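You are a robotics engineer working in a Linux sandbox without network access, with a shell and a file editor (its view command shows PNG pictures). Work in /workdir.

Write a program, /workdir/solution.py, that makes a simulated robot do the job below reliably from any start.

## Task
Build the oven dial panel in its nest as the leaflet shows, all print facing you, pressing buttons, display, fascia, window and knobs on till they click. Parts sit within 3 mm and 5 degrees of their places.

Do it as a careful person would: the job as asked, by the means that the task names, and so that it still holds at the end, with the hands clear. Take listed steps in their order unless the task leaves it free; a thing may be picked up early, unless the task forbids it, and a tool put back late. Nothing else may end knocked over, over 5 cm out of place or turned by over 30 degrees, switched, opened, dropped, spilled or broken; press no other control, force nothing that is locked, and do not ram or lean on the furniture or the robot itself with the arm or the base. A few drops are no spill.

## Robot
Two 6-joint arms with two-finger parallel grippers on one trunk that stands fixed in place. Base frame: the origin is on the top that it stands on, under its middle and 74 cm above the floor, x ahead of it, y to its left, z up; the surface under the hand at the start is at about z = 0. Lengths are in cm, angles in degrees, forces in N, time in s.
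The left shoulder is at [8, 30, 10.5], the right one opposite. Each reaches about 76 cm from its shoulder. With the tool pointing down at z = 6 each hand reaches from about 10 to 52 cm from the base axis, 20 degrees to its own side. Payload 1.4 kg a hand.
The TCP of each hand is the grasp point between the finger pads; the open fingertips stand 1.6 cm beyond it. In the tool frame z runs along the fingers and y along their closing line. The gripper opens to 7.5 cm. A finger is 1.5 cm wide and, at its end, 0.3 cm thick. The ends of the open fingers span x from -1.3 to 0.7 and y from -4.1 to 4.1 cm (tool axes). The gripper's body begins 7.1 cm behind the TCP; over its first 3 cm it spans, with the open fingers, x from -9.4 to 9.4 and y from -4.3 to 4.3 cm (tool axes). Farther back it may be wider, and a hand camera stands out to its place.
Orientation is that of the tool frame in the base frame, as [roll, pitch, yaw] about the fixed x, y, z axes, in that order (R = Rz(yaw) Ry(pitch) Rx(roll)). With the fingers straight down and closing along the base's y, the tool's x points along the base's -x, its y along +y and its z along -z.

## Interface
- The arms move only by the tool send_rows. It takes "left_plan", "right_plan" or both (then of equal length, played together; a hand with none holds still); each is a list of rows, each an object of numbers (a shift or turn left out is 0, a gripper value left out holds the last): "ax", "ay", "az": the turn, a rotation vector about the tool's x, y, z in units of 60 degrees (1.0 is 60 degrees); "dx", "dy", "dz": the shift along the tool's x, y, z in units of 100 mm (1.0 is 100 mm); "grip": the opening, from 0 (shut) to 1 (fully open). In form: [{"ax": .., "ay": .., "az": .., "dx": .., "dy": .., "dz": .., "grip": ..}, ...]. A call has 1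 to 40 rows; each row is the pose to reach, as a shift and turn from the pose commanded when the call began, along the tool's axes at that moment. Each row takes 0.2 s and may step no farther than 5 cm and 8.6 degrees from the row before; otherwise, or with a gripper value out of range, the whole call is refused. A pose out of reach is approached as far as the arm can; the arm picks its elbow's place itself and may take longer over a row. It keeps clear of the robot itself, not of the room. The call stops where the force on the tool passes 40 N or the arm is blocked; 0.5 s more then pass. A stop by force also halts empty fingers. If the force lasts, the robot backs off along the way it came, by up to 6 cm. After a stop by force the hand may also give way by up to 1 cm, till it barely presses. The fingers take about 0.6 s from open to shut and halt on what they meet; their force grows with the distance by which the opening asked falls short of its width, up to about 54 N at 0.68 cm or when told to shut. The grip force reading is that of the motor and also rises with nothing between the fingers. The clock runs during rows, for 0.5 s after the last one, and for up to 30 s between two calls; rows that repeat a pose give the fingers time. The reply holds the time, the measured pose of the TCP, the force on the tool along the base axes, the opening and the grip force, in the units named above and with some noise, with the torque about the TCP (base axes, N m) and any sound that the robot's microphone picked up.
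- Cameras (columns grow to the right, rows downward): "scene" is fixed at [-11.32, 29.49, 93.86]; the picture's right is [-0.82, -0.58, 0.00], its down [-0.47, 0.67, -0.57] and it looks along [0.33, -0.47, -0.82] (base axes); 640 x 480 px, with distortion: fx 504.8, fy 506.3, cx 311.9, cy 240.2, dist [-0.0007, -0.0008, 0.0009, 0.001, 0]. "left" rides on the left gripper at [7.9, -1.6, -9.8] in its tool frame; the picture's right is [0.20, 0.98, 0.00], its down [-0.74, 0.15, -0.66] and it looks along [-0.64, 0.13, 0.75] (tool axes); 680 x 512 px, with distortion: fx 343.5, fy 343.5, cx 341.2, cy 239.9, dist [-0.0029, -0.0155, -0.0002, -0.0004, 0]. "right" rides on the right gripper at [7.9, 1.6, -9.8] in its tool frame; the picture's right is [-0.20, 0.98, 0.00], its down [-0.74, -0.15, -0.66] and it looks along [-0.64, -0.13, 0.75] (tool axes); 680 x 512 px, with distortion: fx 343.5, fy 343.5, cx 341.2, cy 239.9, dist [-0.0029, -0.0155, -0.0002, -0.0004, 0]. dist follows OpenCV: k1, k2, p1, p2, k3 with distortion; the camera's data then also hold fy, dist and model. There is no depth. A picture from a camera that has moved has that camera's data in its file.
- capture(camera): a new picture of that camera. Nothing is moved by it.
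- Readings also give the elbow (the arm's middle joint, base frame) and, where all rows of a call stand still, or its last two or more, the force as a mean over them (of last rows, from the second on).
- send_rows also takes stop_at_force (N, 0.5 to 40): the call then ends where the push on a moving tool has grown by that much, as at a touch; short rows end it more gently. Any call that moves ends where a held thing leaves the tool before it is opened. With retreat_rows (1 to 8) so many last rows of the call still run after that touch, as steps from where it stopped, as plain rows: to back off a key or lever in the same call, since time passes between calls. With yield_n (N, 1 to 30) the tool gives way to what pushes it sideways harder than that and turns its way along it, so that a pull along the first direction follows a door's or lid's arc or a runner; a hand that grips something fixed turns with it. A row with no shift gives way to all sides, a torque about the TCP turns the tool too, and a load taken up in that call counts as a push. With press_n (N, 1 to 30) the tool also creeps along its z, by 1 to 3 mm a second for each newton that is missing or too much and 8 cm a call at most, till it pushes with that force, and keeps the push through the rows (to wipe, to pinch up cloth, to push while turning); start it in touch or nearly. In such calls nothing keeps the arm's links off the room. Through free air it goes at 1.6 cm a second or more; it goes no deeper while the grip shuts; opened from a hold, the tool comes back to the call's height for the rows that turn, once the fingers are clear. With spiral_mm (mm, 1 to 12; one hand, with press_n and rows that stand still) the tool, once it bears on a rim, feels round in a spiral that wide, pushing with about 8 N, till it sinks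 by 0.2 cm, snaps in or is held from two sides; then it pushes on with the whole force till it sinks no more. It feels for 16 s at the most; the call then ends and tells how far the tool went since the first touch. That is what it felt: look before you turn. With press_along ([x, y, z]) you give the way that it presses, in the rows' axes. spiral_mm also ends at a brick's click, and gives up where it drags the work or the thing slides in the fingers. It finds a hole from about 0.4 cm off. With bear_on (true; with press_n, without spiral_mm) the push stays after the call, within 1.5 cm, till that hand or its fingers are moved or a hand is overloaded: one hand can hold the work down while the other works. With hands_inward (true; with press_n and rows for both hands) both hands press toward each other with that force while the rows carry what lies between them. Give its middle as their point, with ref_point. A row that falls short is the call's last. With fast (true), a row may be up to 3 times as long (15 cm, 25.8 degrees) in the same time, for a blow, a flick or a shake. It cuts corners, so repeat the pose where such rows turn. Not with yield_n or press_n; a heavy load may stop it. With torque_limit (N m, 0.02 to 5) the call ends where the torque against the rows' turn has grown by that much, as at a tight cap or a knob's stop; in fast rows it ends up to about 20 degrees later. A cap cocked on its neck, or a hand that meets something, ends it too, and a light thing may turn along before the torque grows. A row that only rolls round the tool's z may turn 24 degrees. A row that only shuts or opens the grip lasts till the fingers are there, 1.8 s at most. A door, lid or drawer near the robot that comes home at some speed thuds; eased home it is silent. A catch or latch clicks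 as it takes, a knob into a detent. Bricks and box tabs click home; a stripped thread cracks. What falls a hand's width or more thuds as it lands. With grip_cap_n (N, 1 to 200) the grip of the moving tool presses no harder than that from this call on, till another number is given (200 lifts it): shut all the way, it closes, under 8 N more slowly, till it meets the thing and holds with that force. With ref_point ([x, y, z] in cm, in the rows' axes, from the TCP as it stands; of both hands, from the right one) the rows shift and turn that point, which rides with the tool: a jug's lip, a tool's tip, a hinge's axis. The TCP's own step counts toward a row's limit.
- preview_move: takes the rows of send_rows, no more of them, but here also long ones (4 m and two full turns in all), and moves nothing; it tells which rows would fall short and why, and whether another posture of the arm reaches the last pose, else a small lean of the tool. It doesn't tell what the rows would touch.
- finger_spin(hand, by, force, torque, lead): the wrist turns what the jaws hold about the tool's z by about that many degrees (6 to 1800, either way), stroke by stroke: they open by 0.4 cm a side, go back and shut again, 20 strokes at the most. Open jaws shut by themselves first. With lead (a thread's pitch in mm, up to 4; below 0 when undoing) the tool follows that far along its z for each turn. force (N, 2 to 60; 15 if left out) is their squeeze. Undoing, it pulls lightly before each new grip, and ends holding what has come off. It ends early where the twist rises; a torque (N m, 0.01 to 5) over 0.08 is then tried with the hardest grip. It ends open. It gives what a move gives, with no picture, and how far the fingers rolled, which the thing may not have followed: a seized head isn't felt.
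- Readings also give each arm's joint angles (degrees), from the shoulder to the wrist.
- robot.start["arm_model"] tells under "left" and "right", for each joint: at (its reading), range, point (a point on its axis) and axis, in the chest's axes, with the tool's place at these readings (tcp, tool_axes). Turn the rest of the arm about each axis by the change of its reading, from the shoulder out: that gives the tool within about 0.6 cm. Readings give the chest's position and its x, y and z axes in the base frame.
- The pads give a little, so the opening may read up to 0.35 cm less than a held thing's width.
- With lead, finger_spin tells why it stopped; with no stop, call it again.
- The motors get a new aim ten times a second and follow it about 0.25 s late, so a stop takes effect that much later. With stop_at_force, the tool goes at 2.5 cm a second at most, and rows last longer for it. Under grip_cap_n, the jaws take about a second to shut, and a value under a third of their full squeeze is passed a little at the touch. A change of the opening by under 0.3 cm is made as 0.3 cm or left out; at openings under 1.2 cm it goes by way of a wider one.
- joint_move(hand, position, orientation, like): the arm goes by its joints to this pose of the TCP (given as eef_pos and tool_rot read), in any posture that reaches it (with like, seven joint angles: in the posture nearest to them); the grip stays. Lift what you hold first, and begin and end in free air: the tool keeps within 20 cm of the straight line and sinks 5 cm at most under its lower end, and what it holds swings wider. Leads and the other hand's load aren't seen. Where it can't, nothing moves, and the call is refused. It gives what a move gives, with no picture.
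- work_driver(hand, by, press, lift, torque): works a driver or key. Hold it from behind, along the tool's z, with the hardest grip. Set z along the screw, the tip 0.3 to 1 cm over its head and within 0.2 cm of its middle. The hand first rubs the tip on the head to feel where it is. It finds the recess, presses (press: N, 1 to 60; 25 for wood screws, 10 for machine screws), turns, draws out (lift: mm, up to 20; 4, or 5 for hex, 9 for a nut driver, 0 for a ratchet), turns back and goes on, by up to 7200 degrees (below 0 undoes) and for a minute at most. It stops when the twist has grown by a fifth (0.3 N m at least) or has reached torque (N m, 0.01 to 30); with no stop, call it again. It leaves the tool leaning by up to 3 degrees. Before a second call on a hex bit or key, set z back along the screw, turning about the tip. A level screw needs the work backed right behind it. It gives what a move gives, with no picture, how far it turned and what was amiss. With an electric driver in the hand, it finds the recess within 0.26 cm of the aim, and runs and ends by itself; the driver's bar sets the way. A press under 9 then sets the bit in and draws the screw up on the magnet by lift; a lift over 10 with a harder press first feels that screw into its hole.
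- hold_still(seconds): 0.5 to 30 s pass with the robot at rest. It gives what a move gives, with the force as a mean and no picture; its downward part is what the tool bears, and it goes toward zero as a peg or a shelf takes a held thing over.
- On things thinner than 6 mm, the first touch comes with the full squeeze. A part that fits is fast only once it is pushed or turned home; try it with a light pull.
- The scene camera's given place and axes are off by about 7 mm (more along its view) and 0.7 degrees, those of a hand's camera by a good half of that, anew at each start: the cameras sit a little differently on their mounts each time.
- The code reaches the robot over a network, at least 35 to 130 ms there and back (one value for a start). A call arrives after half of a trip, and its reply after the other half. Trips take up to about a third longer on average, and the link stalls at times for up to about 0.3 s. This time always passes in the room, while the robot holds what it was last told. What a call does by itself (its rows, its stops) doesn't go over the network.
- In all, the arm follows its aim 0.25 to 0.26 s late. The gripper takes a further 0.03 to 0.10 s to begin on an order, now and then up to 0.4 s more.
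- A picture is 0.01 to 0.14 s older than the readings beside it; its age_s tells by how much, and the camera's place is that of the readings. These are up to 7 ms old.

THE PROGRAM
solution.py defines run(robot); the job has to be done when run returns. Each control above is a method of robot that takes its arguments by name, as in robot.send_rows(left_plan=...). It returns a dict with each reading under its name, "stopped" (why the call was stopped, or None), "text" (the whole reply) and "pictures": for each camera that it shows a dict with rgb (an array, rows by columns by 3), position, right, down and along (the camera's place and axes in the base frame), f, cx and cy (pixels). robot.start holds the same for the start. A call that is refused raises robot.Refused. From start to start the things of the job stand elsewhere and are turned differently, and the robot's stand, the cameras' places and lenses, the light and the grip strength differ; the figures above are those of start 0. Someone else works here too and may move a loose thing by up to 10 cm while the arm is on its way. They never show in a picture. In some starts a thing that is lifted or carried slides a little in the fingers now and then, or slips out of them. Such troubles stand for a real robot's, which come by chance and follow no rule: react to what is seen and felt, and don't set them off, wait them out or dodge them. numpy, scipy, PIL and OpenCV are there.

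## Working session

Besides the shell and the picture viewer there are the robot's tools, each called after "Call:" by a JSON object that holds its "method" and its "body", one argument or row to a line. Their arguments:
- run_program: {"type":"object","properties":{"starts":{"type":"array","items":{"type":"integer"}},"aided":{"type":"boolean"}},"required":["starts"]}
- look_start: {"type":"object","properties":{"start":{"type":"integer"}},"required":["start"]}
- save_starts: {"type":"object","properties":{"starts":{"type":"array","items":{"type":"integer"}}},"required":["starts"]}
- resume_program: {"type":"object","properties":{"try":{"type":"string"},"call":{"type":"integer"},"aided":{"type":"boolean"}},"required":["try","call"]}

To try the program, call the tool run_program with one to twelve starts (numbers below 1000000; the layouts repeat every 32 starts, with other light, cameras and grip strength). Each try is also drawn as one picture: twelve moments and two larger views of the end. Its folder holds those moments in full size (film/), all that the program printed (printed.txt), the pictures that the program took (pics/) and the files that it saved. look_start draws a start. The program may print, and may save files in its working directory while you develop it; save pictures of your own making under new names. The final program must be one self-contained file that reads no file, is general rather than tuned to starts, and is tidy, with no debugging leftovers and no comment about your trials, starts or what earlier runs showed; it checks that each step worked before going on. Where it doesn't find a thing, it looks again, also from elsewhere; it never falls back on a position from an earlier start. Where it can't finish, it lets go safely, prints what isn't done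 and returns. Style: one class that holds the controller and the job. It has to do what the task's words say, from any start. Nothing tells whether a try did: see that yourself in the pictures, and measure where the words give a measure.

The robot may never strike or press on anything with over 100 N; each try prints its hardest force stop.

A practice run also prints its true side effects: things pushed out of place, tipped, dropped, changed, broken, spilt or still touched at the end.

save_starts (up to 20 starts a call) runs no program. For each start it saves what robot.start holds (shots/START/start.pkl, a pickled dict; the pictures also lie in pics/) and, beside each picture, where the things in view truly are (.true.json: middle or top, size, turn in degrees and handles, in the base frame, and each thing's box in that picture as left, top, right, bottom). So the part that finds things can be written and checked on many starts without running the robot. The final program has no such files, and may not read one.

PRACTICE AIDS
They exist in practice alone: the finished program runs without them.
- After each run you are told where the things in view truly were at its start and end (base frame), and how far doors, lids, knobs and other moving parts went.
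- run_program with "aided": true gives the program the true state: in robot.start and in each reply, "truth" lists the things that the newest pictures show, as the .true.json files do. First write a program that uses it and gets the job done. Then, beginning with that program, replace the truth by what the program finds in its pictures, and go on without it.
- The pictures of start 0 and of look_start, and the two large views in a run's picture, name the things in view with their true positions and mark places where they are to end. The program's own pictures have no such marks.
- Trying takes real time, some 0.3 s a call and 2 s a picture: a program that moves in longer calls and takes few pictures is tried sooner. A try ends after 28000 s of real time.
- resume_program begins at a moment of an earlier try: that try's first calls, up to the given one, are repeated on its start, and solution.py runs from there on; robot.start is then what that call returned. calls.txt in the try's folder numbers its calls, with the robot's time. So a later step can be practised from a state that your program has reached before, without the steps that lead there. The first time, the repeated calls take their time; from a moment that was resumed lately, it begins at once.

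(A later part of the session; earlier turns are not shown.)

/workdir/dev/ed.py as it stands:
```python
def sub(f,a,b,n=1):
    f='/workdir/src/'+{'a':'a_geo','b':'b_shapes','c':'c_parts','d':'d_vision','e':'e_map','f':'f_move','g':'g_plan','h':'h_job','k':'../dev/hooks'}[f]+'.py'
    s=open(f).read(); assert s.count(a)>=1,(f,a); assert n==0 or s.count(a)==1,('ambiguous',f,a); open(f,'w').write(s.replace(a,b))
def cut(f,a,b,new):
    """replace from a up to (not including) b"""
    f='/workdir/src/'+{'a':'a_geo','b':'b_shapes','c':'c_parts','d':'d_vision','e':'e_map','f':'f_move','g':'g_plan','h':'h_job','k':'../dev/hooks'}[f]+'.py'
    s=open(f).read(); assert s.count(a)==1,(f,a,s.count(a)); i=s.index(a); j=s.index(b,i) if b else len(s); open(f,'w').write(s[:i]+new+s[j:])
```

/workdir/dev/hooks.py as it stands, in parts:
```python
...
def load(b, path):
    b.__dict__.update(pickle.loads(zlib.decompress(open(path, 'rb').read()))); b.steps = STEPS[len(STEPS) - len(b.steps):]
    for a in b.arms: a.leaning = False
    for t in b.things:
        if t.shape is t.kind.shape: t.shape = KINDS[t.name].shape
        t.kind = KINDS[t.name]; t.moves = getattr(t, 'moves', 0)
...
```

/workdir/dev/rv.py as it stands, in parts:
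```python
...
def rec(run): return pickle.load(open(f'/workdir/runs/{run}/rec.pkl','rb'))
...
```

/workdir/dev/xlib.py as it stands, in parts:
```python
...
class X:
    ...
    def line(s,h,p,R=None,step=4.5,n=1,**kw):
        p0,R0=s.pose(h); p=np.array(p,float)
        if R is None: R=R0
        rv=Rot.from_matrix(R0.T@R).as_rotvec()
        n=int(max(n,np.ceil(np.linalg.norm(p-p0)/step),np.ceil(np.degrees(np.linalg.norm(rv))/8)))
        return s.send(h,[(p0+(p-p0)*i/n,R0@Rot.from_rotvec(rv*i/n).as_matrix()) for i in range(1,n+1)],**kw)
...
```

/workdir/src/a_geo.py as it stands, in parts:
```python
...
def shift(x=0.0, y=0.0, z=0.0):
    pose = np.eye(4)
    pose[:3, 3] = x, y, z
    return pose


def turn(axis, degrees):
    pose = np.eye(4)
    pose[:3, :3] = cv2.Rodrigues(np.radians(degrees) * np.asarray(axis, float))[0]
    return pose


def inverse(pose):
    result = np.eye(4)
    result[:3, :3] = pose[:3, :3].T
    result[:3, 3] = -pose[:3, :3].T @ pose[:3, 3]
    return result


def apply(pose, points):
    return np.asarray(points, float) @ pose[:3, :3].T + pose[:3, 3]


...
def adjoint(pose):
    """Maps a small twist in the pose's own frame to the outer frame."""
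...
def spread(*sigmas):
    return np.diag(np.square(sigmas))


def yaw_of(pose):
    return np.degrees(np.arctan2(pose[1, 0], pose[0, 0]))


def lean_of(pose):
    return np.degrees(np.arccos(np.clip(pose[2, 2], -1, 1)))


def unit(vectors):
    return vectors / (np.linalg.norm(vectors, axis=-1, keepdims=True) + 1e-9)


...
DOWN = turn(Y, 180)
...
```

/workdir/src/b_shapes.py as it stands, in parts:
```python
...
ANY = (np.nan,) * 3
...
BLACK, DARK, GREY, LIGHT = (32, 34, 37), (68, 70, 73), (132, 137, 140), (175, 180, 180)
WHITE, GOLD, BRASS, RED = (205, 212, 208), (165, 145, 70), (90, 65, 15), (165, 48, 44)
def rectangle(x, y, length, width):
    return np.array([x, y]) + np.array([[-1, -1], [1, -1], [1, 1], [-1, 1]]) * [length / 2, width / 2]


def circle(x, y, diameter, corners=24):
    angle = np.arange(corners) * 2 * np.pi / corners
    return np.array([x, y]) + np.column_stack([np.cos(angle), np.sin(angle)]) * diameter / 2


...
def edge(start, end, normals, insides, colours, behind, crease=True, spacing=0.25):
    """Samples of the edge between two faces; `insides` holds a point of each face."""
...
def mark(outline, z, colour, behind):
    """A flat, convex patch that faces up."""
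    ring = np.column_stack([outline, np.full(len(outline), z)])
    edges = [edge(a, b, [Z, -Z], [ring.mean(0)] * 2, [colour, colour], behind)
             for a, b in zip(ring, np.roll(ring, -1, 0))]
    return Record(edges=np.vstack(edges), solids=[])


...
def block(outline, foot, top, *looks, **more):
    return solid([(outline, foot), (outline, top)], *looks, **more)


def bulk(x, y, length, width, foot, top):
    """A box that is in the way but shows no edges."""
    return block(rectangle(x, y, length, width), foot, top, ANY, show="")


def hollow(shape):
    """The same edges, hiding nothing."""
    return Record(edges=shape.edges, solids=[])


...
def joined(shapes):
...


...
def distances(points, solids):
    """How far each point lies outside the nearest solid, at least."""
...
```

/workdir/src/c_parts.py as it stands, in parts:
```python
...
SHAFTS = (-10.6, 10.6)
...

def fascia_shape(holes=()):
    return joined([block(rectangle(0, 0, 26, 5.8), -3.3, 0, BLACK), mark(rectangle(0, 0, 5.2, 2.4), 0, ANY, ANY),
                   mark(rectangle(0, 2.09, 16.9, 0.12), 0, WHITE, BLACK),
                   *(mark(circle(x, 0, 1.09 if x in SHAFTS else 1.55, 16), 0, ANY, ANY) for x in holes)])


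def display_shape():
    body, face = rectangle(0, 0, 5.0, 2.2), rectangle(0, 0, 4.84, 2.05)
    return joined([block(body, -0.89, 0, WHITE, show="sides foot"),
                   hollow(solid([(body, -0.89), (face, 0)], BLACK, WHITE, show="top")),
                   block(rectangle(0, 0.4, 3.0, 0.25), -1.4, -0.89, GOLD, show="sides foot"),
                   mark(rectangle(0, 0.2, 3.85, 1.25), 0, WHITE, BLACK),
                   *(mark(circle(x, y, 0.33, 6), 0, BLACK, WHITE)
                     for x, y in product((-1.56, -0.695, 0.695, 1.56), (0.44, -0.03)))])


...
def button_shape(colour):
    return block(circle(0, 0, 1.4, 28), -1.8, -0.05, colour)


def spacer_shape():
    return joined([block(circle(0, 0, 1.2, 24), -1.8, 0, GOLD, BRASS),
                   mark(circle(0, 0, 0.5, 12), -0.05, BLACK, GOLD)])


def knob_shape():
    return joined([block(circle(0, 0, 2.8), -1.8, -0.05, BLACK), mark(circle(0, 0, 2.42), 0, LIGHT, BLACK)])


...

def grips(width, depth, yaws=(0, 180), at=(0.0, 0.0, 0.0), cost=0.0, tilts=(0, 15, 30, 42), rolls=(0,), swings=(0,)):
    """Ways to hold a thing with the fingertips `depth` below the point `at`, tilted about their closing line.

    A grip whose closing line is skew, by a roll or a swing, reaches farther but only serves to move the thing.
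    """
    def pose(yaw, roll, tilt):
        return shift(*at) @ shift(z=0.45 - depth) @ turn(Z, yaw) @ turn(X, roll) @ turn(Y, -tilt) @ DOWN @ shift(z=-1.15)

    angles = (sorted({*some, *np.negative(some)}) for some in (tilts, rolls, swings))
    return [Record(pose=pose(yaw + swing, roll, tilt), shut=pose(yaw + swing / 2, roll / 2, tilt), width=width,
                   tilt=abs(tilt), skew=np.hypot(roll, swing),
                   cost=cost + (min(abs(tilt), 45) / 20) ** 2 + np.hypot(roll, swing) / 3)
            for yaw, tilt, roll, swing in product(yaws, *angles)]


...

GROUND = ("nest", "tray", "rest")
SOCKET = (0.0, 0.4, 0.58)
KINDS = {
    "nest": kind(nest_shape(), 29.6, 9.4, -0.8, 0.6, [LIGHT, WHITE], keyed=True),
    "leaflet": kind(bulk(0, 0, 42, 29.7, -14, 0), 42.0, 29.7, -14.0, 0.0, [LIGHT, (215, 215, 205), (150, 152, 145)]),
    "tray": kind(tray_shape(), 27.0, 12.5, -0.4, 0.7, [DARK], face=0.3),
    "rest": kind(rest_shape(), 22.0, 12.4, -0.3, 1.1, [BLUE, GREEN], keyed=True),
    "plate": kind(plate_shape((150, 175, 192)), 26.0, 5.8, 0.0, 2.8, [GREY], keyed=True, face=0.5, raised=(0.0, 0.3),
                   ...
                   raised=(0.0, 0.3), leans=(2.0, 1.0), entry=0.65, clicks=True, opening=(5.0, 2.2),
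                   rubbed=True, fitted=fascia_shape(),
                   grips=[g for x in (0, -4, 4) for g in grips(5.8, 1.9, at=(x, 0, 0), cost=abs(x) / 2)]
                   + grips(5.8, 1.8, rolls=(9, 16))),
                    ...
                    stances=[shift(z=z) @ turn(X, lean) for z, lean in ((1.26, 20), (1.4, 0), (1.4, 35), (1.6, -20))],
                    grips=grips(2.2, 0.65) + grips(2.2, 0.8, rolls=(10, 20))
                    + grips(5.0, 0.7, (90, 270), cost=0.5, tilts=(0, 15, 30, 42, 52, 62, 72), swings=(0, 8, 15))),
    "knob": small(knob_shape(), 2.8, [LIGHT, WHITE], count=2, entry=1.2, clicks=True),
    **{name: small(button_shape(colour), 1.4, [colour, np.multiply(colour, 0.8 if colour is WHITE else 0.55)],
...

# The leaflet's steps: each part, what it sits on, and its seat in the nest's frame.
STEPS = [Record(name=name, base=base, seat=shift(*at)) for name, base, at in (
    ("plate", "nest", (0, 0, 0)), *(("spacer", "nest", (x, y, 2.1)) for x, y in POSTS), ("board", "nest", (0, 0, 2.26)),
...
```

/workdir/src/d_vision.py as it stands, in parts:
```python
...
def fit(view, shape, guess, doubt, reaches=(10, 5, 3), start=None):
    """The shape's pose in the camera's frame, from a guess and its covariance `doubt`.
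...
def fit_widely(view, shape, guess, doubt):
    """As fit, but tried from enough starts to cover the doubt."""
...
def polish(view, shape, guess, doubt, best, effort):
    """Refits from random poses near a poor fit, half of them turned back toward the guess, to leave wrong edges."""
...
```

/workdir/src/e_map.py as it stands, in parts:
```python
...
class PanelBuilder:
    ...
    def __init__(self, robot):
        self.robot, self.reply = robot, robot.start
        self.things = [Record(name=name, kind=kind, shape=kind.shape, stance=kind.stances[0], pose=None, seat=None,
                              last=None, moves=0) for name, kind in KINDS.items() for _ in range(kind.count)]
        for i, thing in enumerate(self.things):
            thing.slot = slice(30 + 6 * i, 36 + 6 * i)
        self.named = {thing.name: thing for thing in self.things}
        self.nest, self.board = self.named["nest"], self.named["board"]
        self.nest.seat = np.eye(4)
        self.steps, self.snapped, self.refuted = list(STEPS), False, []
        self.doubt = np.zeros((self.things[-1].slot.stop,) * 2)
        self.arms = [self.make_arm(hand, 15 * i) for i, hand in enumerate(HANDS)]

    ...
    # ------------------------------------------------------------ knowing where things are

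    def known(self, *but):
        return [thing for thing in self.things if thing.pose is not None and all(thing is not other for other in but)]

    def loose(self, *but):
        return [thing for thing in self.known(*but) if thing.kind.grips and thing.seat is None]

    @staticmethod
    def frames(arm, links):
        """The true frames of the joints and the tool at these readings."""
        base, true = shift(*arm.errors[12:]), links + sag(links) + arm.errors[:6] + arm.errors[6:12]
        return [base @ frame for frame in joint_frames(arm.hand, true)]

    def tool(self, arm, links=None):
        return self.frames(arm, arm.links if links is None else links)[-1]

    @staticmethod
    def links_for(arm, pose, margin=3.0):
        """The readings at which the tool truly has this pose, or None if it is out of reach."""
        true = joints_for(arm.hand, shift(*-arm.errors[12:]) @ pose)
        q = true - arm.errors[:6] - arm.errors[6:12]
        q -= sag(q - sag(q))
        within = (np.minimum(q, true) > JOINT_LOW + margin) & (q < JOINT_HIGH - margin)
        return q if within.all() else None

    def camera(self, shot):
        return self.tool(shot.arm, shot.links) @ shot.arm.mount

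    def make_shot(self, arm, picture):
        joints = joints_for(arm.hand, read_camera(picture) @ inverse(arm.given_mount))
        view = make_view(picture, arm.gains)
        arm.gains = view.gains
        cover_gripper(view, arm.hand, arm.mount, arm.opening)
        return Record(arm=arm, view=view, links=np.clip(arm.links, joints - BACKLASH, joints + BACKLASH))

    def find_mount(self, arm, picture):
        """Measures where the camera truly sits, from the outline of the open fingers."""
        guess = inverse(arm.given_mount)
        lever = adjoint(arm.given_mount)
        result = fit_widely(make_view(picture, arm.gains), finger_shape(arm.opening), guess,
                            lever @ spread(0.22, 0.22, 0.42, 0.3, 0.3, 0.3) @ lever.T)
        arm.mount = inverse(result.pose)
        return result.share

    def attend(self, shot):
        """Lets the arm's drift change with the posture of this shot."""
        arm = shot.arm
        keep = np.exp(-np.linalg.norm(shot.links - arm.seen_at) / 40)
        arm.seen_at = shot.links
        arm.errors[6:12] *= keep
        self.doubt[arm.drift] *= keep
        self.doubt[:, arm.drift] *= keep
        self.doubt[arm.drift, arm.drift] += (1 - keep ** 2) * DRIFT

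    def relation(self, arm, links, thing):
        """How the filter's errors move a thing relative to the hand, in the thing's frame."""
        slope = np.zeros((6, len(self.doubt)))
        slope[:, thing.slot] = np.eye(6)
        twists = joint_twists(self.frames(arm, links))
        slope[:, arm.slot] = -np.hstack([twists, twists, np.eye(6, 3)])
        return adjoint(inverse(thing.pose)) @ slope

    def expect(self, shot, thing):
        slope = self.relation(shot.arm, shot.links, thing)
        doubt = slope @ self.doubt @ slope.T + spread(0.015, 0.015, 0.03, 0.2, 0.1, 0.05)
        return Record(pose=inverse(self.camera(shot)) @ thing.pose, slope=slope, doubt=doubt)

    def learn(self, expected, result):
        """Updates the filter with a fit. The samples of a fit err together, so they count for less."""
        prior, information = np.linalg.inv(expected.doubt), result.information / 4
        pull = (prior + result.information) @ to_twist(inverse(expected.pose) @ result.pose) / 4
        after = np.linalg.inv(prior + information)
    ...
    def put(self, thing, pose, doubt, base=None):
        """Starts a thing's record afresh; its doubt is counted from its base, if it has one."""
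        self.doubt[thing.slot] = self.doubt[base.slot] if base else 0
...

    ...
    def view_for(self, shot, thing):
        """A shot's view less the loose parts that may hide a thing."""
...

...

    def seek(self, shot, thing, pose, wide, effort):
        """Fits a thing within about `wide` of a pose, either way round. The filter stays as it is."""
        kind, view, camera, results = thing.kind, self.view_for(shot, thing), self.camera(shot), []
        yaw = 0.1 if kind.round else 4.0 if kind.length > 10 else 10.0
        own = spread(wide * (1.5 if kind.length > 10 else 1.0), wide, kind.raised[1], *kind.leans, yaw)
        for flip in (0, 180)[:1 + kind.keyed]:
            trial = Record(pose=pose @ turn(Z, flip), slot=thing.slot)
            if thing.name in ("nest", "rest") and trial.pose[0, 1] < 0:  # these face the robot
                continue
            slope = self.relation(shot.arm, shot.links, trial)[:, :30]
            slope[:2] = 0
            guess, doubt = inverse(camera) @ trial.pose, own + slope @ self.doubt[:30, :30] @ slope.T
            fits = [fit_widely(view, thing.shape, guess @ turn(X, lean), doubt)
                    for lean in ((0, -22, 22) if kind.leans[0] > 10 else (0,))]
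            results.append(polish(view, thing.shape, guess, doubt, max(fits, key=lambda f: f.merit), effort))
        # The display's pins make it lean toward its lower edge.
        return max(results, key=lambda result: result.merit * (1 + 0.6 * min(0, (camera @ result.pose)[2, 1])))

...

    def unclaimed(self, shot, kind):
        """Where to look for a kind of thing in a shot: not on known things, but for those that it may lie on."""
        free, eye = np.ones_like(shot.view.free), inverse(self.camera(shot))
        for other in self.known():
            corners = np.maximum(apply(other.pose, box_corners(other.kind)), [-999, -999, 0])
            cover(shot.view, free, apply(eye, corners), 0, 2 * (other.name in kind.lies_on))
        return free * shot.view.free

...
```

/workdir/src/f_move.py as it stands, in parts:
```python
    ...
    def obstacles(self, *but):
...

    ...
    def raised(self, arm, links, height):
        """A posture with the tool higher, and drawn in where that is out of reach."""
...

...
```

View /workdir/view/a.png

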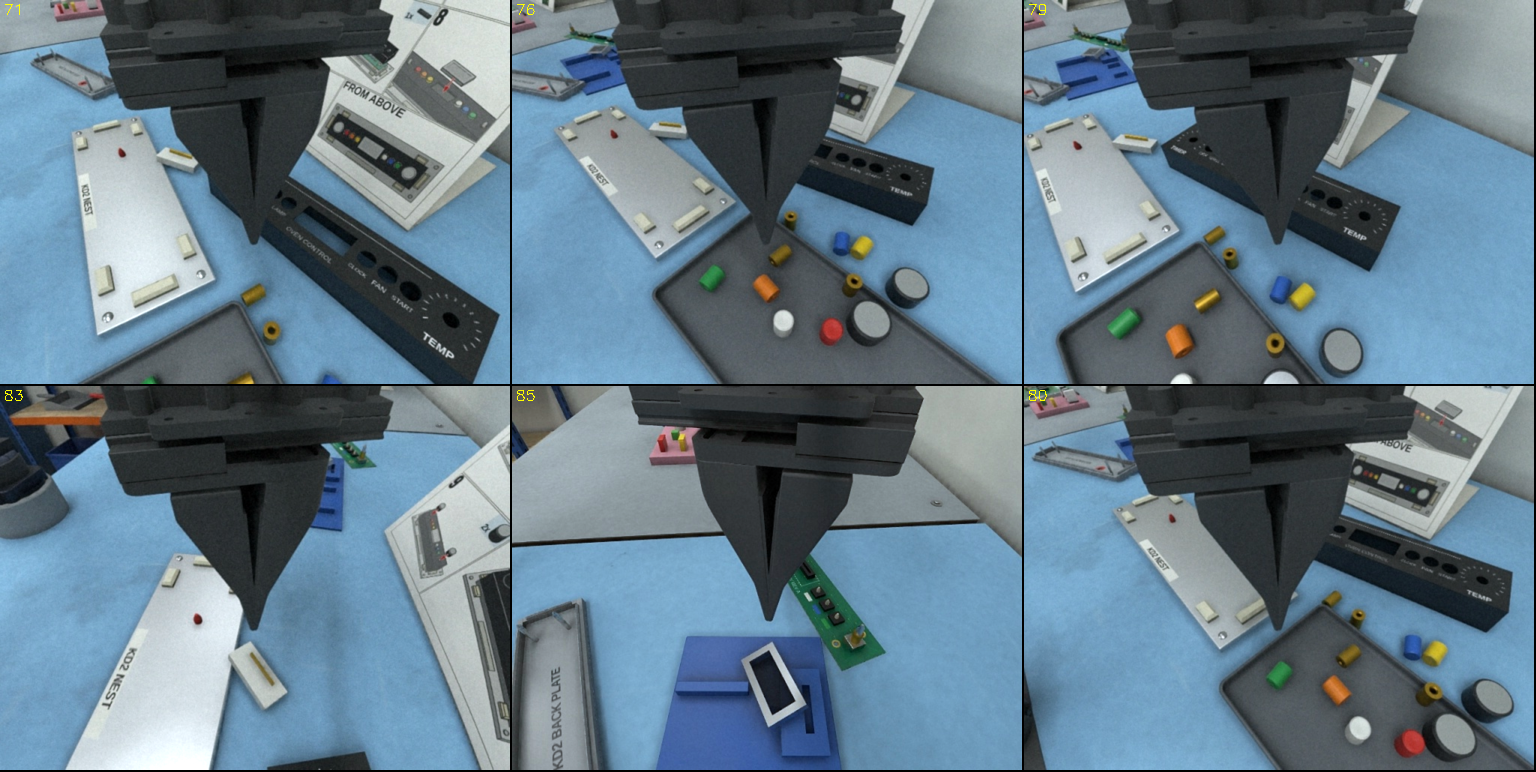

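```bash
cd /workdir/dev; export OMP_NUM_THREADS=1 OPENBLAS_NUM_THREADS=1; grep "TRUE" ../runs/023_start16/log.txt | cut -c1-170 | sed -n '1,20p'; python rv.py 023_start16 "80:raw:200,130,300,260;82:raw:200,130,300,260;75:raw:200,130,300,260;76:raw:200,130,300,260" 1.6; cp ../view/a.png ../view/b.png; awk '/slipped/{p=1} p' ../runs/020_start85/log.txt | cut -c1-170 | head -20; python -c "
import pickle;print(len(pickle.load(open('/workdir/runs/020_start85/rec.pkl','rb'))))"
```

```text
TRUE 70 {'name': 'grey back plate', 'centre': [32.2, 45.1, 3.2], 'size': [26.0, 5.8, 2.8], 'yaw': -116.0, 'tilt': 18, 'foot_top_z': [0.4, 6.0]}
TRUE 71 {'name': 'dial board', 'centre': [20.8, 50.6, 1.7], 'size': [24.8, 4.6, 3.3], 'yaw': -88.0, 'tilt': 0, 'foot_top_z': [0.0, 3.3]}
TRUE 72 {'name': 'brass spacer', 'centre': [21.0, 2.9, 1.0], 'size': [1.2, 1.2, 1.8], 'yaw': -33.0, 'tilt': 90, 'foot_top_z': [0.2, 1.7]}
TRUE 73 {'name': 'brass spacer', 'centre': [34.1, 14.2, 0.9], 'size': [1.2, 1.2, 1.8], 'yaw': 4.0, 'tilt': 0, 'foot_top_z': [0.0, 1.8]}
TRUE 74 {'name': 'brass spacer', 'centre': [24.2, -3.3, 1.3], 'size': [1.2, 1.2, 1.8], 'yaw': -73.0, 'tilt': 0, 'foot_top_z': [0.4, 2.2]}
TRUE 75 {'name': 'brass spacer', 'centre': [33.8, -5.5, 0.6], 'size': [1.2, 1.2, 1.8], 'yaw': -63.0, 'tilt': 90, 'foot_top_z': [-0.2, 1.3]}
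TRUE 76 {'name': 'red button', 'centre': [31.7, -15.2, 0.7], 'size': [1.4, 1.4, 1.8], 'yaw': -62.0, 'tilt': 90, 'foot_top_z': [-0.3, 1.7]}
TRUE 77 {'name': 'orange button', 'centre': [24.1, 3.8, 0.9], 'size': [1.4, 1.4, 1.8], 'yaw': -72.0, 'tilt': 0, 'foot_top_z': [0.0, 1.8]}
TRUE 78 {'name': 'yellow button', 'centre': [27.8, -19.8, 0.9], 'size': [1.4, 1.4, 1.8], 'yaw': -47.0, 'tilt': 0, 'foot_top_z': [0.0, 1.8]}
TRUE 79 {'name': 'white button', 'centre': [26.9, 3.0, 0.9], 'size': [1.4, 1.4, 1.8], 'yaw': -11.0, 'tilt': 0, 'foot_top_z': [0.0, 1.8]}
TRUE 80 {'name': 'blue button', 'centre': [26.6, -14.9, 1.3], 'size': [1.4, 1.4, 1.8], 'yaw': 158.0, 'tilt': 180, 'foot_top_z': [0.4, 2.2]}
TRUE 81 {'name': 'green button', 'centre': [15.9, -0.9, 1.3], 'size': [1.4, 1.4, 1.8], 'yaw': -58.0, 'tilt': 0, 'foot_top_z': [0.4, 2.2]}
TRUE 82 {'name': 'silver-topped knob', 'centre': [22.3, -6.6, 1.3], 'size': [2.8, 2.8, 1.8], 'yaw': -12.0, 'tilt': 180, 'foot_top_z': [0.4, 2.2]}
TRUE 83 {'name': 'silver-topped knob', 'centre': [35.6, -23.9, 0.9], 'size': [2.8, 2.8, 1.8], 'yaw': 143.0, 'tilt': 180, 'foot_top_z': [0.0, 1.8]}
TRUE 84 {'name': 'digit display', 'centre': [38.2, 46.2, 1.3], 'size': [5.0, 2.2, 1.4], 'yaw': 102.0, 'tilt': 8, 'foot_top_z': [0.2, 2.4]}
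TRUE 85 {'name': 'black fascia', 'centre': [44.9, -18.6, 1.7], 'size': [26.0, 5.8, 3.3], 'yaw': 136.0, 'tilt': 0, 'foot_top_z': [0.0, 3.3]}
HITCH the fascia slipped out of the fingers call 442 shot 100 in build>advance>seat>insert>travel>send
SURVEY call 442 shot 100
    resync [-0.05  0.01 -0.01  0.01  0.01  0.05]
  leaflet 51.9,-25.7,-87 c141 s0; tray 18.2,-59.0,95 c80 s82; rest 40.7,8.5,-88 c86 s91; fascia 37.3,-39.1,71 c58 s48; window 44.7,4.1,92 c79 s92; knob 21.4,-64.2,-0 c64 
STEP fascia [0.  0.  4.1] call 539 clock 1004.8 real 1700 cpu 123
  take fascia [ 37.26 -39.06   3.28] right tilt 0 w 5.8 cost 0.2 q [-24.  16. 108.  57.   1. -84.] call 539
      #142 nest s0.78 n114 True moved [ 0.04  0.04 -0.13 -0.01  0.    0.28]
      #142 board s0.69 n211 True moved [ 0.03 -0.04  0.02  0.04 -0.05 -0.  ]
      last seek s0.39 n168
HITCH the fascia isn't where it was call 541 shot 143 in build>advance>take>examine
SURVEY call 541 shot 143
  leaflet 51.9,-25.7,-87 c141 s0; tray 18.3,-58.7,95 c81 s80; rest 40.7,8.5,-88 c86 s91; fascia MISSING; window 44.8,4.2,92 c83 s89; knob 21.6,-68.6,0 c63 s69; knob 21.6,
STEP fascia [0.  0.  4.1] call 645 clock 1289.3 real 2055 cpu 199
HITCH the fascia wasn't found call 645 shot 189 in build>advance>plan
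SURVEY call 645 shot 189
  leaflet 51.9,-25.7,-87 c141 s0; tray 18.7,-58.8,95 c79 s80; rest 40.7,8.5,-88 c85 s91; fascia MISSING; window 44.7,4.2,92 c83 s89; knob 21.4,-64.1,0 c63 s71; knob 22.1,
STEP fascia [0.  0.  4.1] call 748 clock 1558.4 real 2388 cpu 271
HITCH the fascia wasn't found call 748 shot 235 in build>advance>plan
~~~~~~~~~^^
  File "solution.py", line 1678, in g
235
```

View /workdir/view/b.png

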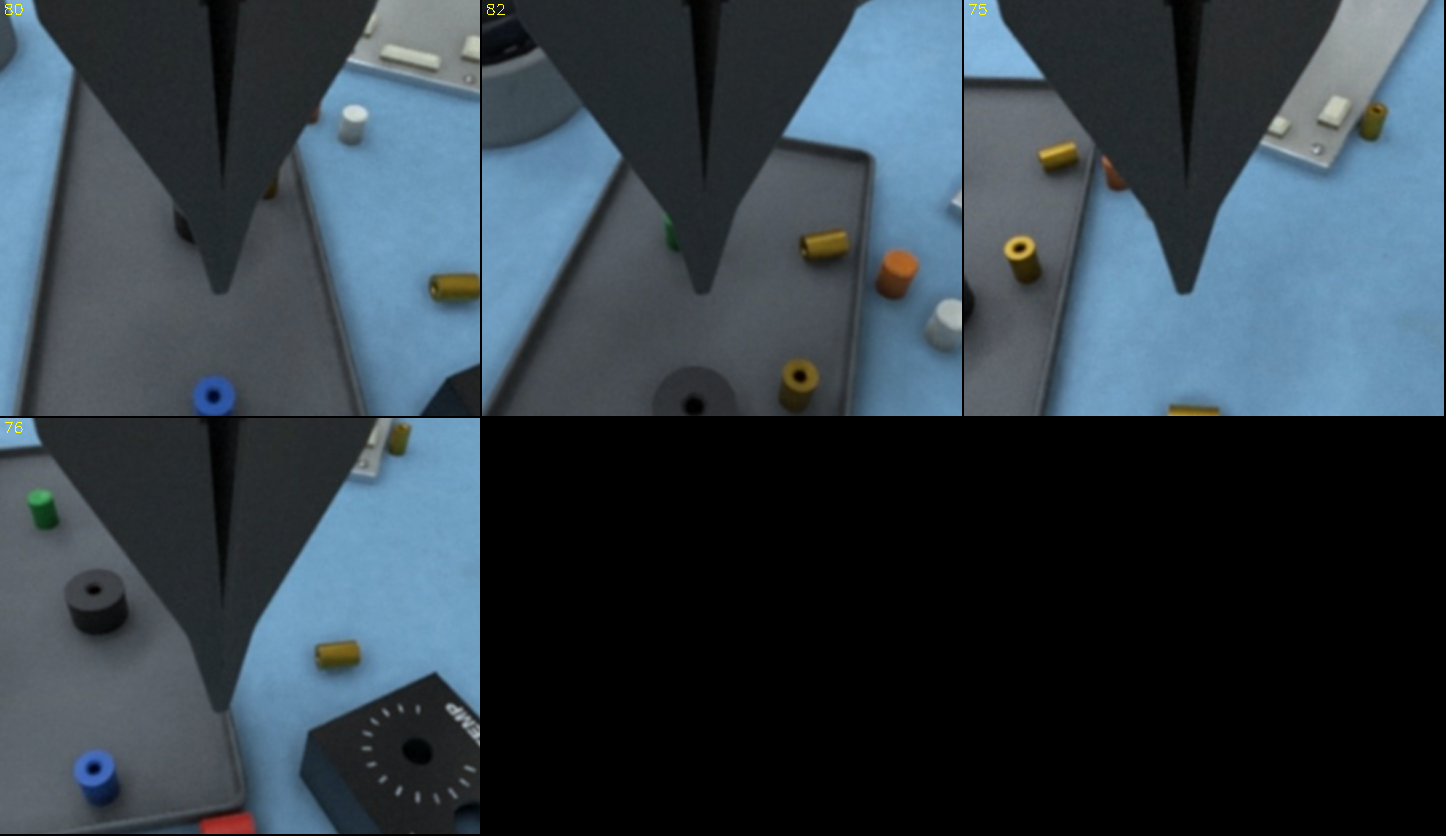

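```bash
cd /workdir/dev; export OMP_NUM_THREADS=1 OPENBLAS_NUM_THREADS=1; python - <<'E'
from core import *
R=pickle.load(open('/workdir/runs/020_start85/rec.pkl','rb'))
for i in range(100,189):
    r=R[i]; p=apply(inverse(r['cam']),[37.3,-39,2]); 
    if p[2]>0 and abs(p[0]/p[2])<.6 and -.6<p[1]/p[2]<.2: print(i,r['hand'],p.round(1),end=' | ')
E
python rv.py 020_start85 "142:raw;106:raw;141:raw;140:raw" 1
```

```text
104 left [30.9  7.9 51.9] | 107 right [11.8 -7.9 33.5] | 110 right [-0.7 -8.1 22.1] | 111 right [-9.2 -8.8 16.8] | 121 right [-17.4 -14.6  31.7] | 122 right [-7.5 -4.6 36.1] | 126 right [-0.5 -8.1 22.2] | 127 right [-9.2 -8.9 16.7] | 133 left [-31.8  -3.5  54. ] | 134 left [-0.3  3.7 61.6] | 142 right [ 0.  -3.2 15.8] | 150 right [12.  -8.1 33.8] | 153 right [-1.  -9.3 21. ] | 154 right [-0.3 -8.1 22. ] | 155 right [ 0.5 -5.9 24. ] | 165 right [-17.2 -14.7  31.7] | 166 right [-7.6 -4.8 36. ] | 170 right [ 0.4 -6.1 23.9] | 171 right [-0.2 -7.9 22.3] | 178 left [-31.6  -3.   54. ] | 179 left [-0.6  4.7 61.5] | 187 right [ 0.6 -6.1 24. ] | 188 right [-0.  -7.9 22.3] | 
```

View /workdir/view/a.png

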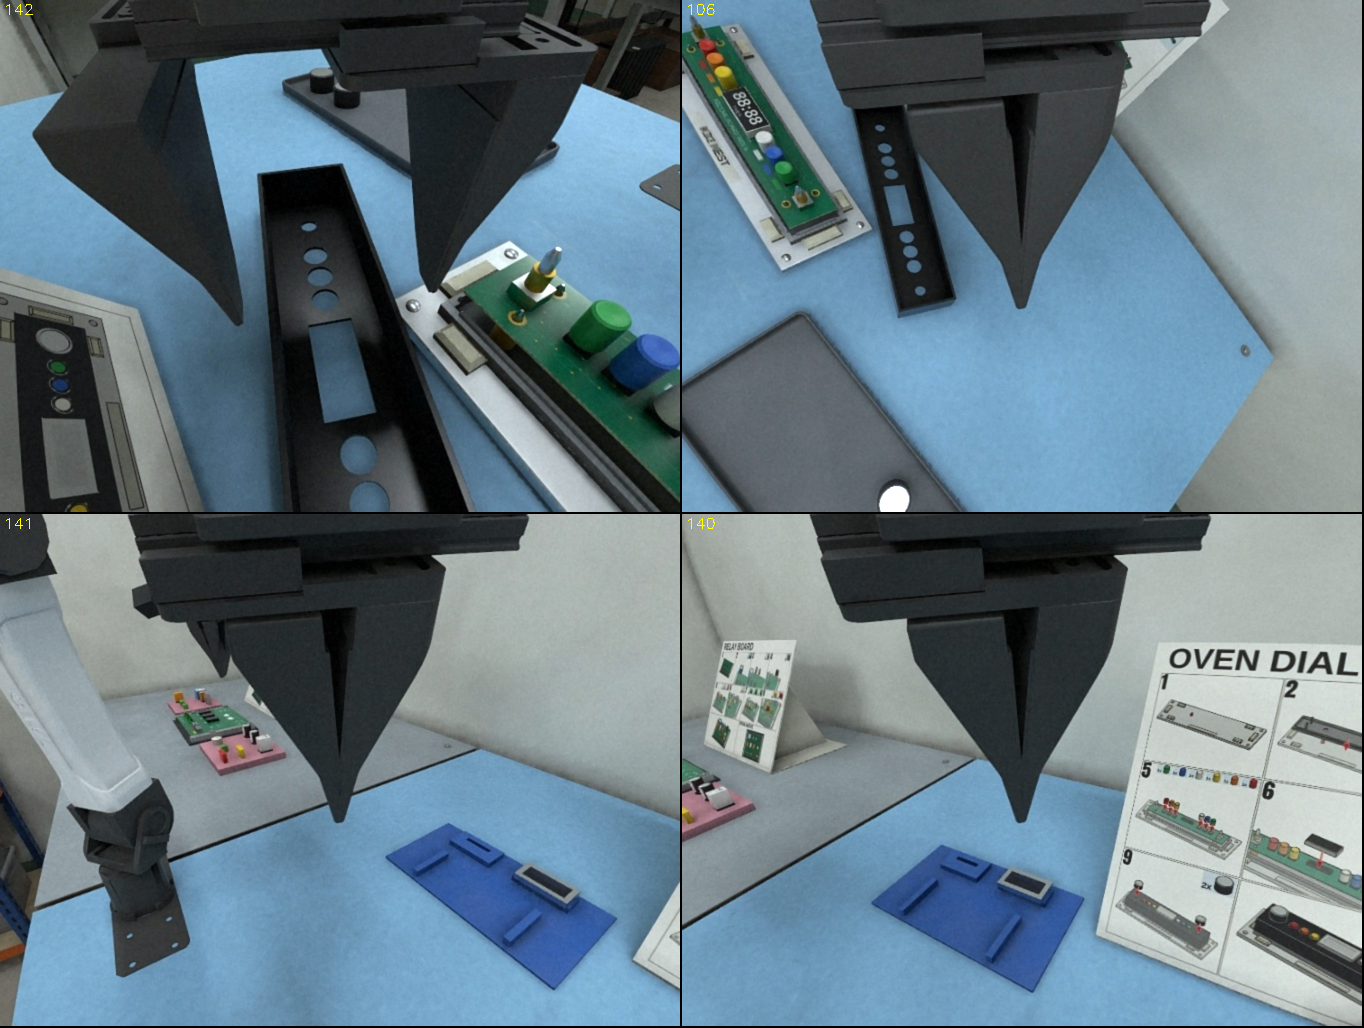

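```bash
cd /workdir; cp -r src src_v2a; cd dev; python - <<'E'
from ed import *
cut('c','def fascia_shape','def display_shape','''def fascia_shape(holes=()):
    shell = [bulk(0, 0, 26, 5.8, -0.2, 0), *(bulk(0, y, 26, 0.2, -3.3, 0) for y in (-2.8, 2.8)),
             *(bulk(x, 0, 0.2, 5.8, -3.3, 0) for x in (-12.9, 12.9))]
    openings = [rectangle(0, 0, 5.2, 2.4), *(circle(x, 0, 1.09 if x in SHAFTS else 1.55, 16) for x in holes)]
    return joined([hollow(block(rectangle(0, 0, 26, 5.8), -3.3, 0, BLACK)), *shell,
                   mark(rectangle(0, 2.09, 16.9, 0.12), 0, WHITE, BLACK),
                   *(mark(outline, z, ANY, ANY) for outline in openings for z in (0, -0.2))])


''')
sub('c','''    return block(circle(0, 0, 1.4, 28), -1.8, -0.05, colour)
''','''    return joined([block(circle(0, 0, 1.4, 28), -1.8, -0.05, colour), mark(circle(0, 0, 0.5, 12), -1.8, BLACK, colour)])
''')
sub('c','''                   mark(circle(0, 0, 0.5, 12), -0.05, BLACK, GOLD)])''','''                   *(mark(circle(0, 0, 0.5, 12), z, BLACK, GOLD) for z in (-0.05, -1.8))])''')
sub('c','''    return joined([block(circle(0, 0, 2.8), -1.8, -0.05, BLACK), mark(circle(0, 0, 2.42), 0, LIGHT, BLACK)])''',
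'''    return joined([block(circle(0, 0, 2.8), -1.8, -0.05, BLACK), mark(circle(0, 0, 2.42), 0, LIGHT, BLACK),
                   mark(circle(0, 0, 0.6, 12), -1.8, BLACK, DARK)])''')
cut('c','def grips(','GROUND = (','''def tipped(angle, width, height):
    """The stance of a box that is turned about its length; its frame is at its top."""
    across, up = abs(turn(X, angle)[2, 1:3])
    return shift(z=(width * across + height * up) / 2) @ turn(X, angle) @ shift(z=height / 2)


def grips(width, depth, yaws=(0, 180), at=(0.0, 0.0, 0.0), cost=0.0, tilts=(0, 15, 30, 42), rolls=(0,), swings=(0,),
          lying=np.eye(4), onto=()):
    """Ways to hold a thing with the fingertips `depth` below the point `at`, tilted about their closing line.

    A grip whose closing line is skew, by a roll or a swing, reaches farther but only serves to move the thing.
    One for a thing that has turned over is given for it `lying` so, and serves to tip it `onto` a better stance.
    """
    def pose(yaw, roll, tilt):
        turned = turn(Z, yaw) @ turn(X, roll) @ turn(Y, -tilt) @ DOWN
        return inverse(lying) @ shift(*at) @ shift(z=0.45 - depth) @ turned @ shift(z=-1.15)

    angles = (sorted({*some, *np.negative(some)}) for some in (tilts, rolls, swings))
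    return [Record(pose=pose(yaw + swing, roll, tilt), shut=pose(yaw + swing / 2, roll / 2, tilt), width=width,
                   skew=np.hypot(roll, swing), onto=onto, seats=abs(tilt) <= 15 and not (roll or swing or onto),
                   tilt=abs(tilt),  # DEV
                   cost=cost + (min(abs(tilt), 45) / 20) ** 2 + np.hypot(roll, swing) / 3)
            for yaw, tilt, roll, swing in product(yaws, *angles)]


def kind(shape, length, width, low, high, colours, **more):
    """What is known of a kind of thing.

    `low` and `high` bound it along its z. `colours` fill its outline at the z of `face`, but for a `core`;
    `askew` tells how it looks from the side. A `keyed` thing has a right way round. It lies `raised` above the
    table (mean and deviation), perhaps on the things in `lies_on`, and `leans` by about that much round its x and
    y; most often it lies `flat`, in the first of its `stances`, in any of which it may be let go. After a fall it
    may also lie in one of its `upsets`, from which the `rescues` take it. A part meets the panel `entry` above
    its seat, is `rubbed` about if it sticks there, needs force from the height `tight` on, and perhaps `clicks`.
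    """
    facts = dict(shape=shape, carried=shape, fitted=shape, length=length, width=width, low=low, high=high,
                 round=length == width, count=1, colours=colours, face=0.0, core=None, askew=None, opening=None,
                 keyed=False, raised=(0.0, 0.02), lies_on=(), leans=(0.1, 0.05), flat=True, stances=[shift(z=-low)],
                 fallen=False, upsets=[], grips=[], rescues=[], entry=0.0, rubbed=False, tight=0.0, clicks=False)
    return Record(**{**facts, **more})


def small(shape, width, colours, **more):
    left, over, right = (tipped(angle, width, 1.8) for angle in (90, 180, 270))
    rescues = grips(width, 1.1, (0,), (0, 0, 1.8), 5.0, (45,), lying=over,
                    onto=[turn(Z, yaw) @ left for yaw in range(0, 360, 30)])
    return kind(shape, width, width, -1.8, 0.0, colours, raised=(0.3, 0.25), leans=(3.0, 3.0), lies_on=("tray", "rest"),
                grips=grips(width, 1.1, (0,)), upsets=[left, over, right], rescues=rescues, **more)


def fascia_rescues():
    """From its face it is tipped onto its side by a wall, and from its side so far that it drops onto its rim."""
    def stances(*angles):
        return [tipped(angle, 5.8, 3.3) for angle in angles]

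    by_wall = [grips(0.2, 1.6, at=(x, y, 3.3), cost=5.0, tilts=(0, 20), lying=stances(180)[0], onto=stances(97, -97))
               for x in (0, -5, 5) for y in (-2.8, 2.8)]
    by_side = [grips(3.3, 1.4, at=(x, 0, 5.8), tilts=(0, 20), lying=side, onto=stances(25, -25))
               for x in (0, -5, 5) for side in stances(90, 270)]
    return sum(by_wall + by_side, [])


''')
sub('c','''                   rubbed=True, fitted=fascia_shape(),
''','''                   rubbed=True, fitted=fascia_shape(), upsets=[tipped(angle, 5.8, 3.3) for angle in (90, 180, 270)],
                   rescues=fascia_rescues(),
''')
sub('c','''                    grips=grips(2.2, 0.65)''','''                    upsets=[tipped(angle, 2.2, 0.89) for angle in (90, 180, 270)],
                    rescues=grips(5.0, 0.7, (90, 270), (0, 0, 0.89), 5.0, (45,), lying=tipped(180, 2.2, 0.89),
                                  onto=[tipped(angle, 2.2, 0.89) for angle in (90, 270)]),
                    grips=grips(2.2, 0.65)''')
sub('c','''count=2, entry=1.2, clicks=True),''','''count=2, entry=1.2, clicks=True),''')
sub('c','''
# The leaflet's steps''','''

def fallen(name):
    """A kind of part after a fall: it may lie anywhere, askew, and turned over."""
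    usual = KINDS[name]
    lies_on = tuple(other for other in KINDS if other not in (name, "leaflet") and max(KINDS[other].length, usual.length) > 10)
    askew = dict(colours=[BLACK, DARK], face=-0.6) if name == "knob" else usual.askew
    return Record(**{**vars(usual), **dict(fallen=True, raised=(1.0, 2.0), leans=(18.0, 12.0), lies_on=lies_on, askew=askew,
                                           grips=usual.grips + usual.rescues)})


# The leaflet's steps''')
# map
sub('e','''shape=kind.shape, stance=kind.stances[0], pose=None, seat=None,
                              last=None, moves=0) for name''','''shape=kind.shape, pose=None, seat=None, last=None, moves=0)
                       for name''')
cut('e','    def seek(self','    def unclaimed','''    @staticmethod
    def lookalikes(kind):
        """Turns that leave a thing's outline much as it is."""
        flips = [turn(Z, yaw) for yaw in (0, 180)[:1 + kind.keyed]]
        if not (kind.fallen and kind.upsets):
            return flips
        turns = [turn(X, angle) for angle in (0, 90, 180, 270)]
        turns += [turn(Z, yaw) @ turn(X, 90) for yaw in range(30, 360, 30) if kind.round and yaw != 180]
        return [shift(z=kind.low / 2) @ turned @ shift(z=-kind.low / 2) @ flip for turned in turns for flip in flips]

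    def seek(self, shot, thing, pose, wide, effort):
        """Fits a thing within about `wide` of a pose, whichever way round. The filter stays as it is."""
        kind, view, camera, tasks = thing.kind, self.view_for(shot, thing), self.camera(shot), []
        yaw = 0.1 if kind.round else kind.leans[1] if kind.fallen else 4.0 if kind.length > 10 else 10.0
        own = spread(wide * (1.5 if kind.length > 10 else 1.0), wide, wide if kind.fallen else 0.01, *kind.leans, yaw)
        for turned in self.lookalikes(kind):
            trial = Record(pose=pose @ turned, slot=thing.slot)
            if thing.name in ("nest", "rest") and trial.pose[0, 1] < 0:  # these face the robot
                continue
            slope = self.relation(shot.arm, shot.links, trial)[:, :30]
            slope[:2] = 0
            up = unit((camera - trial.pose)[:3, 3]) @ trial.pose[:3, :3] if kind.fallen else Z
            up = np.append(up, np.zeros(3)) * kind.raised[1]
            task = view, thing.shape, inverse(camera) @ trial.pose, own + np.outer(up, up) + slope @ self.doubt[:30, :30] @ slope.T
            fits = [fit_widely(view, thing.shape, task[2] @ turn(X, lean), task[3])
                    for lean in ((0, -22, 22) if thing.name == "display" else (0,))]
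            tasks.append((*task, max(fits, key=lambda f: f.merit)))
        results = [polish(*task, effort) for task in sorted(tasks, key=lambda task: -task[-1].merit)[:4]]
        # The display's pins make it lean toward its lower edge.
        slant = 0.6 * (thing.name == "display" and not kind.fallen)
        return max(results, key=lambda result: result.merit * (1 + slant * min(0, (camera @ result.pose)[2, 1])))

    def ground(self, x, y):
        """The height of what a part would stand on at this place."""
        heights = np.arange(0.025, 6, 0.05)
        solids = self.obstacles(self.named["leaflet"], *self.loose())
        inside = distances(np.column_stack([np.tile([x, y], (len(heights), 1)), heights]), solids) < 0
        return heights[inside].max(initial=-0.025) + 0.025

    def accept(self, shot, thing, result):
        """Enters a fit as the thing's new place: flat on the ground if that fits as well."""
        kind, pose = thing.kind, self.camera(shot) @ result.pose
        stance = min([kind.stances[0], *kind.upsets], key=lambda stance: lean_of(pose @ inverse(stance)))
        seen, lever = pose @ inverse(stance), adjoint(inverse(stance))
        (x, y), yaw = seen[:2, 3], 0.1 if kind.round and abs(stance[2, 2]) > 0.5 else 40
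        flat = self.ground(x, y) if kind.length < 10 else 0.0, 0.03, np.divide(kind.leans, 15)
        for height, rise, leans in (flat, (*kind.raised, kind.leans))[not kind.flat:]:
            self.put(thing, shift(x, y, height) @ turn(Z, yaw_of(seen)) @ stance,
                     lever @ spread(20, 20, rise, *leans, yaw) @ lever.T)
            expected = self.expect(shot, thing)
            task = self.view_for(shot, thing), thing.shape, expected.pose, expected.doubt
            again = polish(*task, fit(*task, (6, 4, 3), result.pose), 50)
            if again.merit > 0.72 * result.merit:
                break
        self.learn(expected, again)

''')
E
cd ..; grep -n "stance" src/[e-h]*.py
```

```text
src/e_map.py:232:        inside = distances(np.column_stack([np.tile([x, y], (len(heights), 1)), heights]), solids) < 0
src/e_map.py:238:        stance = min([kind.stances[0], *kind.upsets], key=lambda stance: lean_of(pose @ inverse(stance)))
src/e_map.py:239:        seen, lever = pose @ inverse(stance), adjoint(inverse(stance))
src/e_map.py:240:        (x, y), yaw = seen[:2, 3], 0.1 if kind.round and abs(stance[2, 2]) > 0.5 else 40
src/e_map.py:243:            self.put(thing, shift(x, y, height) @ turn(Z, yaw_of(seen)) @ stance,
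src/f_move.py:155:        """The least distance of the arm, with these points of its tool, from the table and the solids."""
src/f_move.py:157:        return min(distances(points, solids).min(), points[:, 2].min())
src/g_plan.py:114:        gap, lowest = min(distances(points + up * Z, solids).min() for up in (0, 1.5, 3)), points[:, 2].min()
src/g_plan.py:164:        return (pose for pose in poses if distances(apply(pose, points), solids).min() > 3.0)
src/g_plan.py:172:        solids, options, resting = self.obstacles(thing), [], thing.kind.stances[0]
src/g_plan.py:174:            for pick, stance in product(picks[:6], thing.kind.stances):
src/g_plan.py:175:                place = self.best_turn(pick.arm, thing, ground @ stance, pick.grip, solids, 1.0, 30)
src/g_plan.py:191:                if distances(apply(other.pose, self.outline_points(other.kind)), solids).min() < 0]
```

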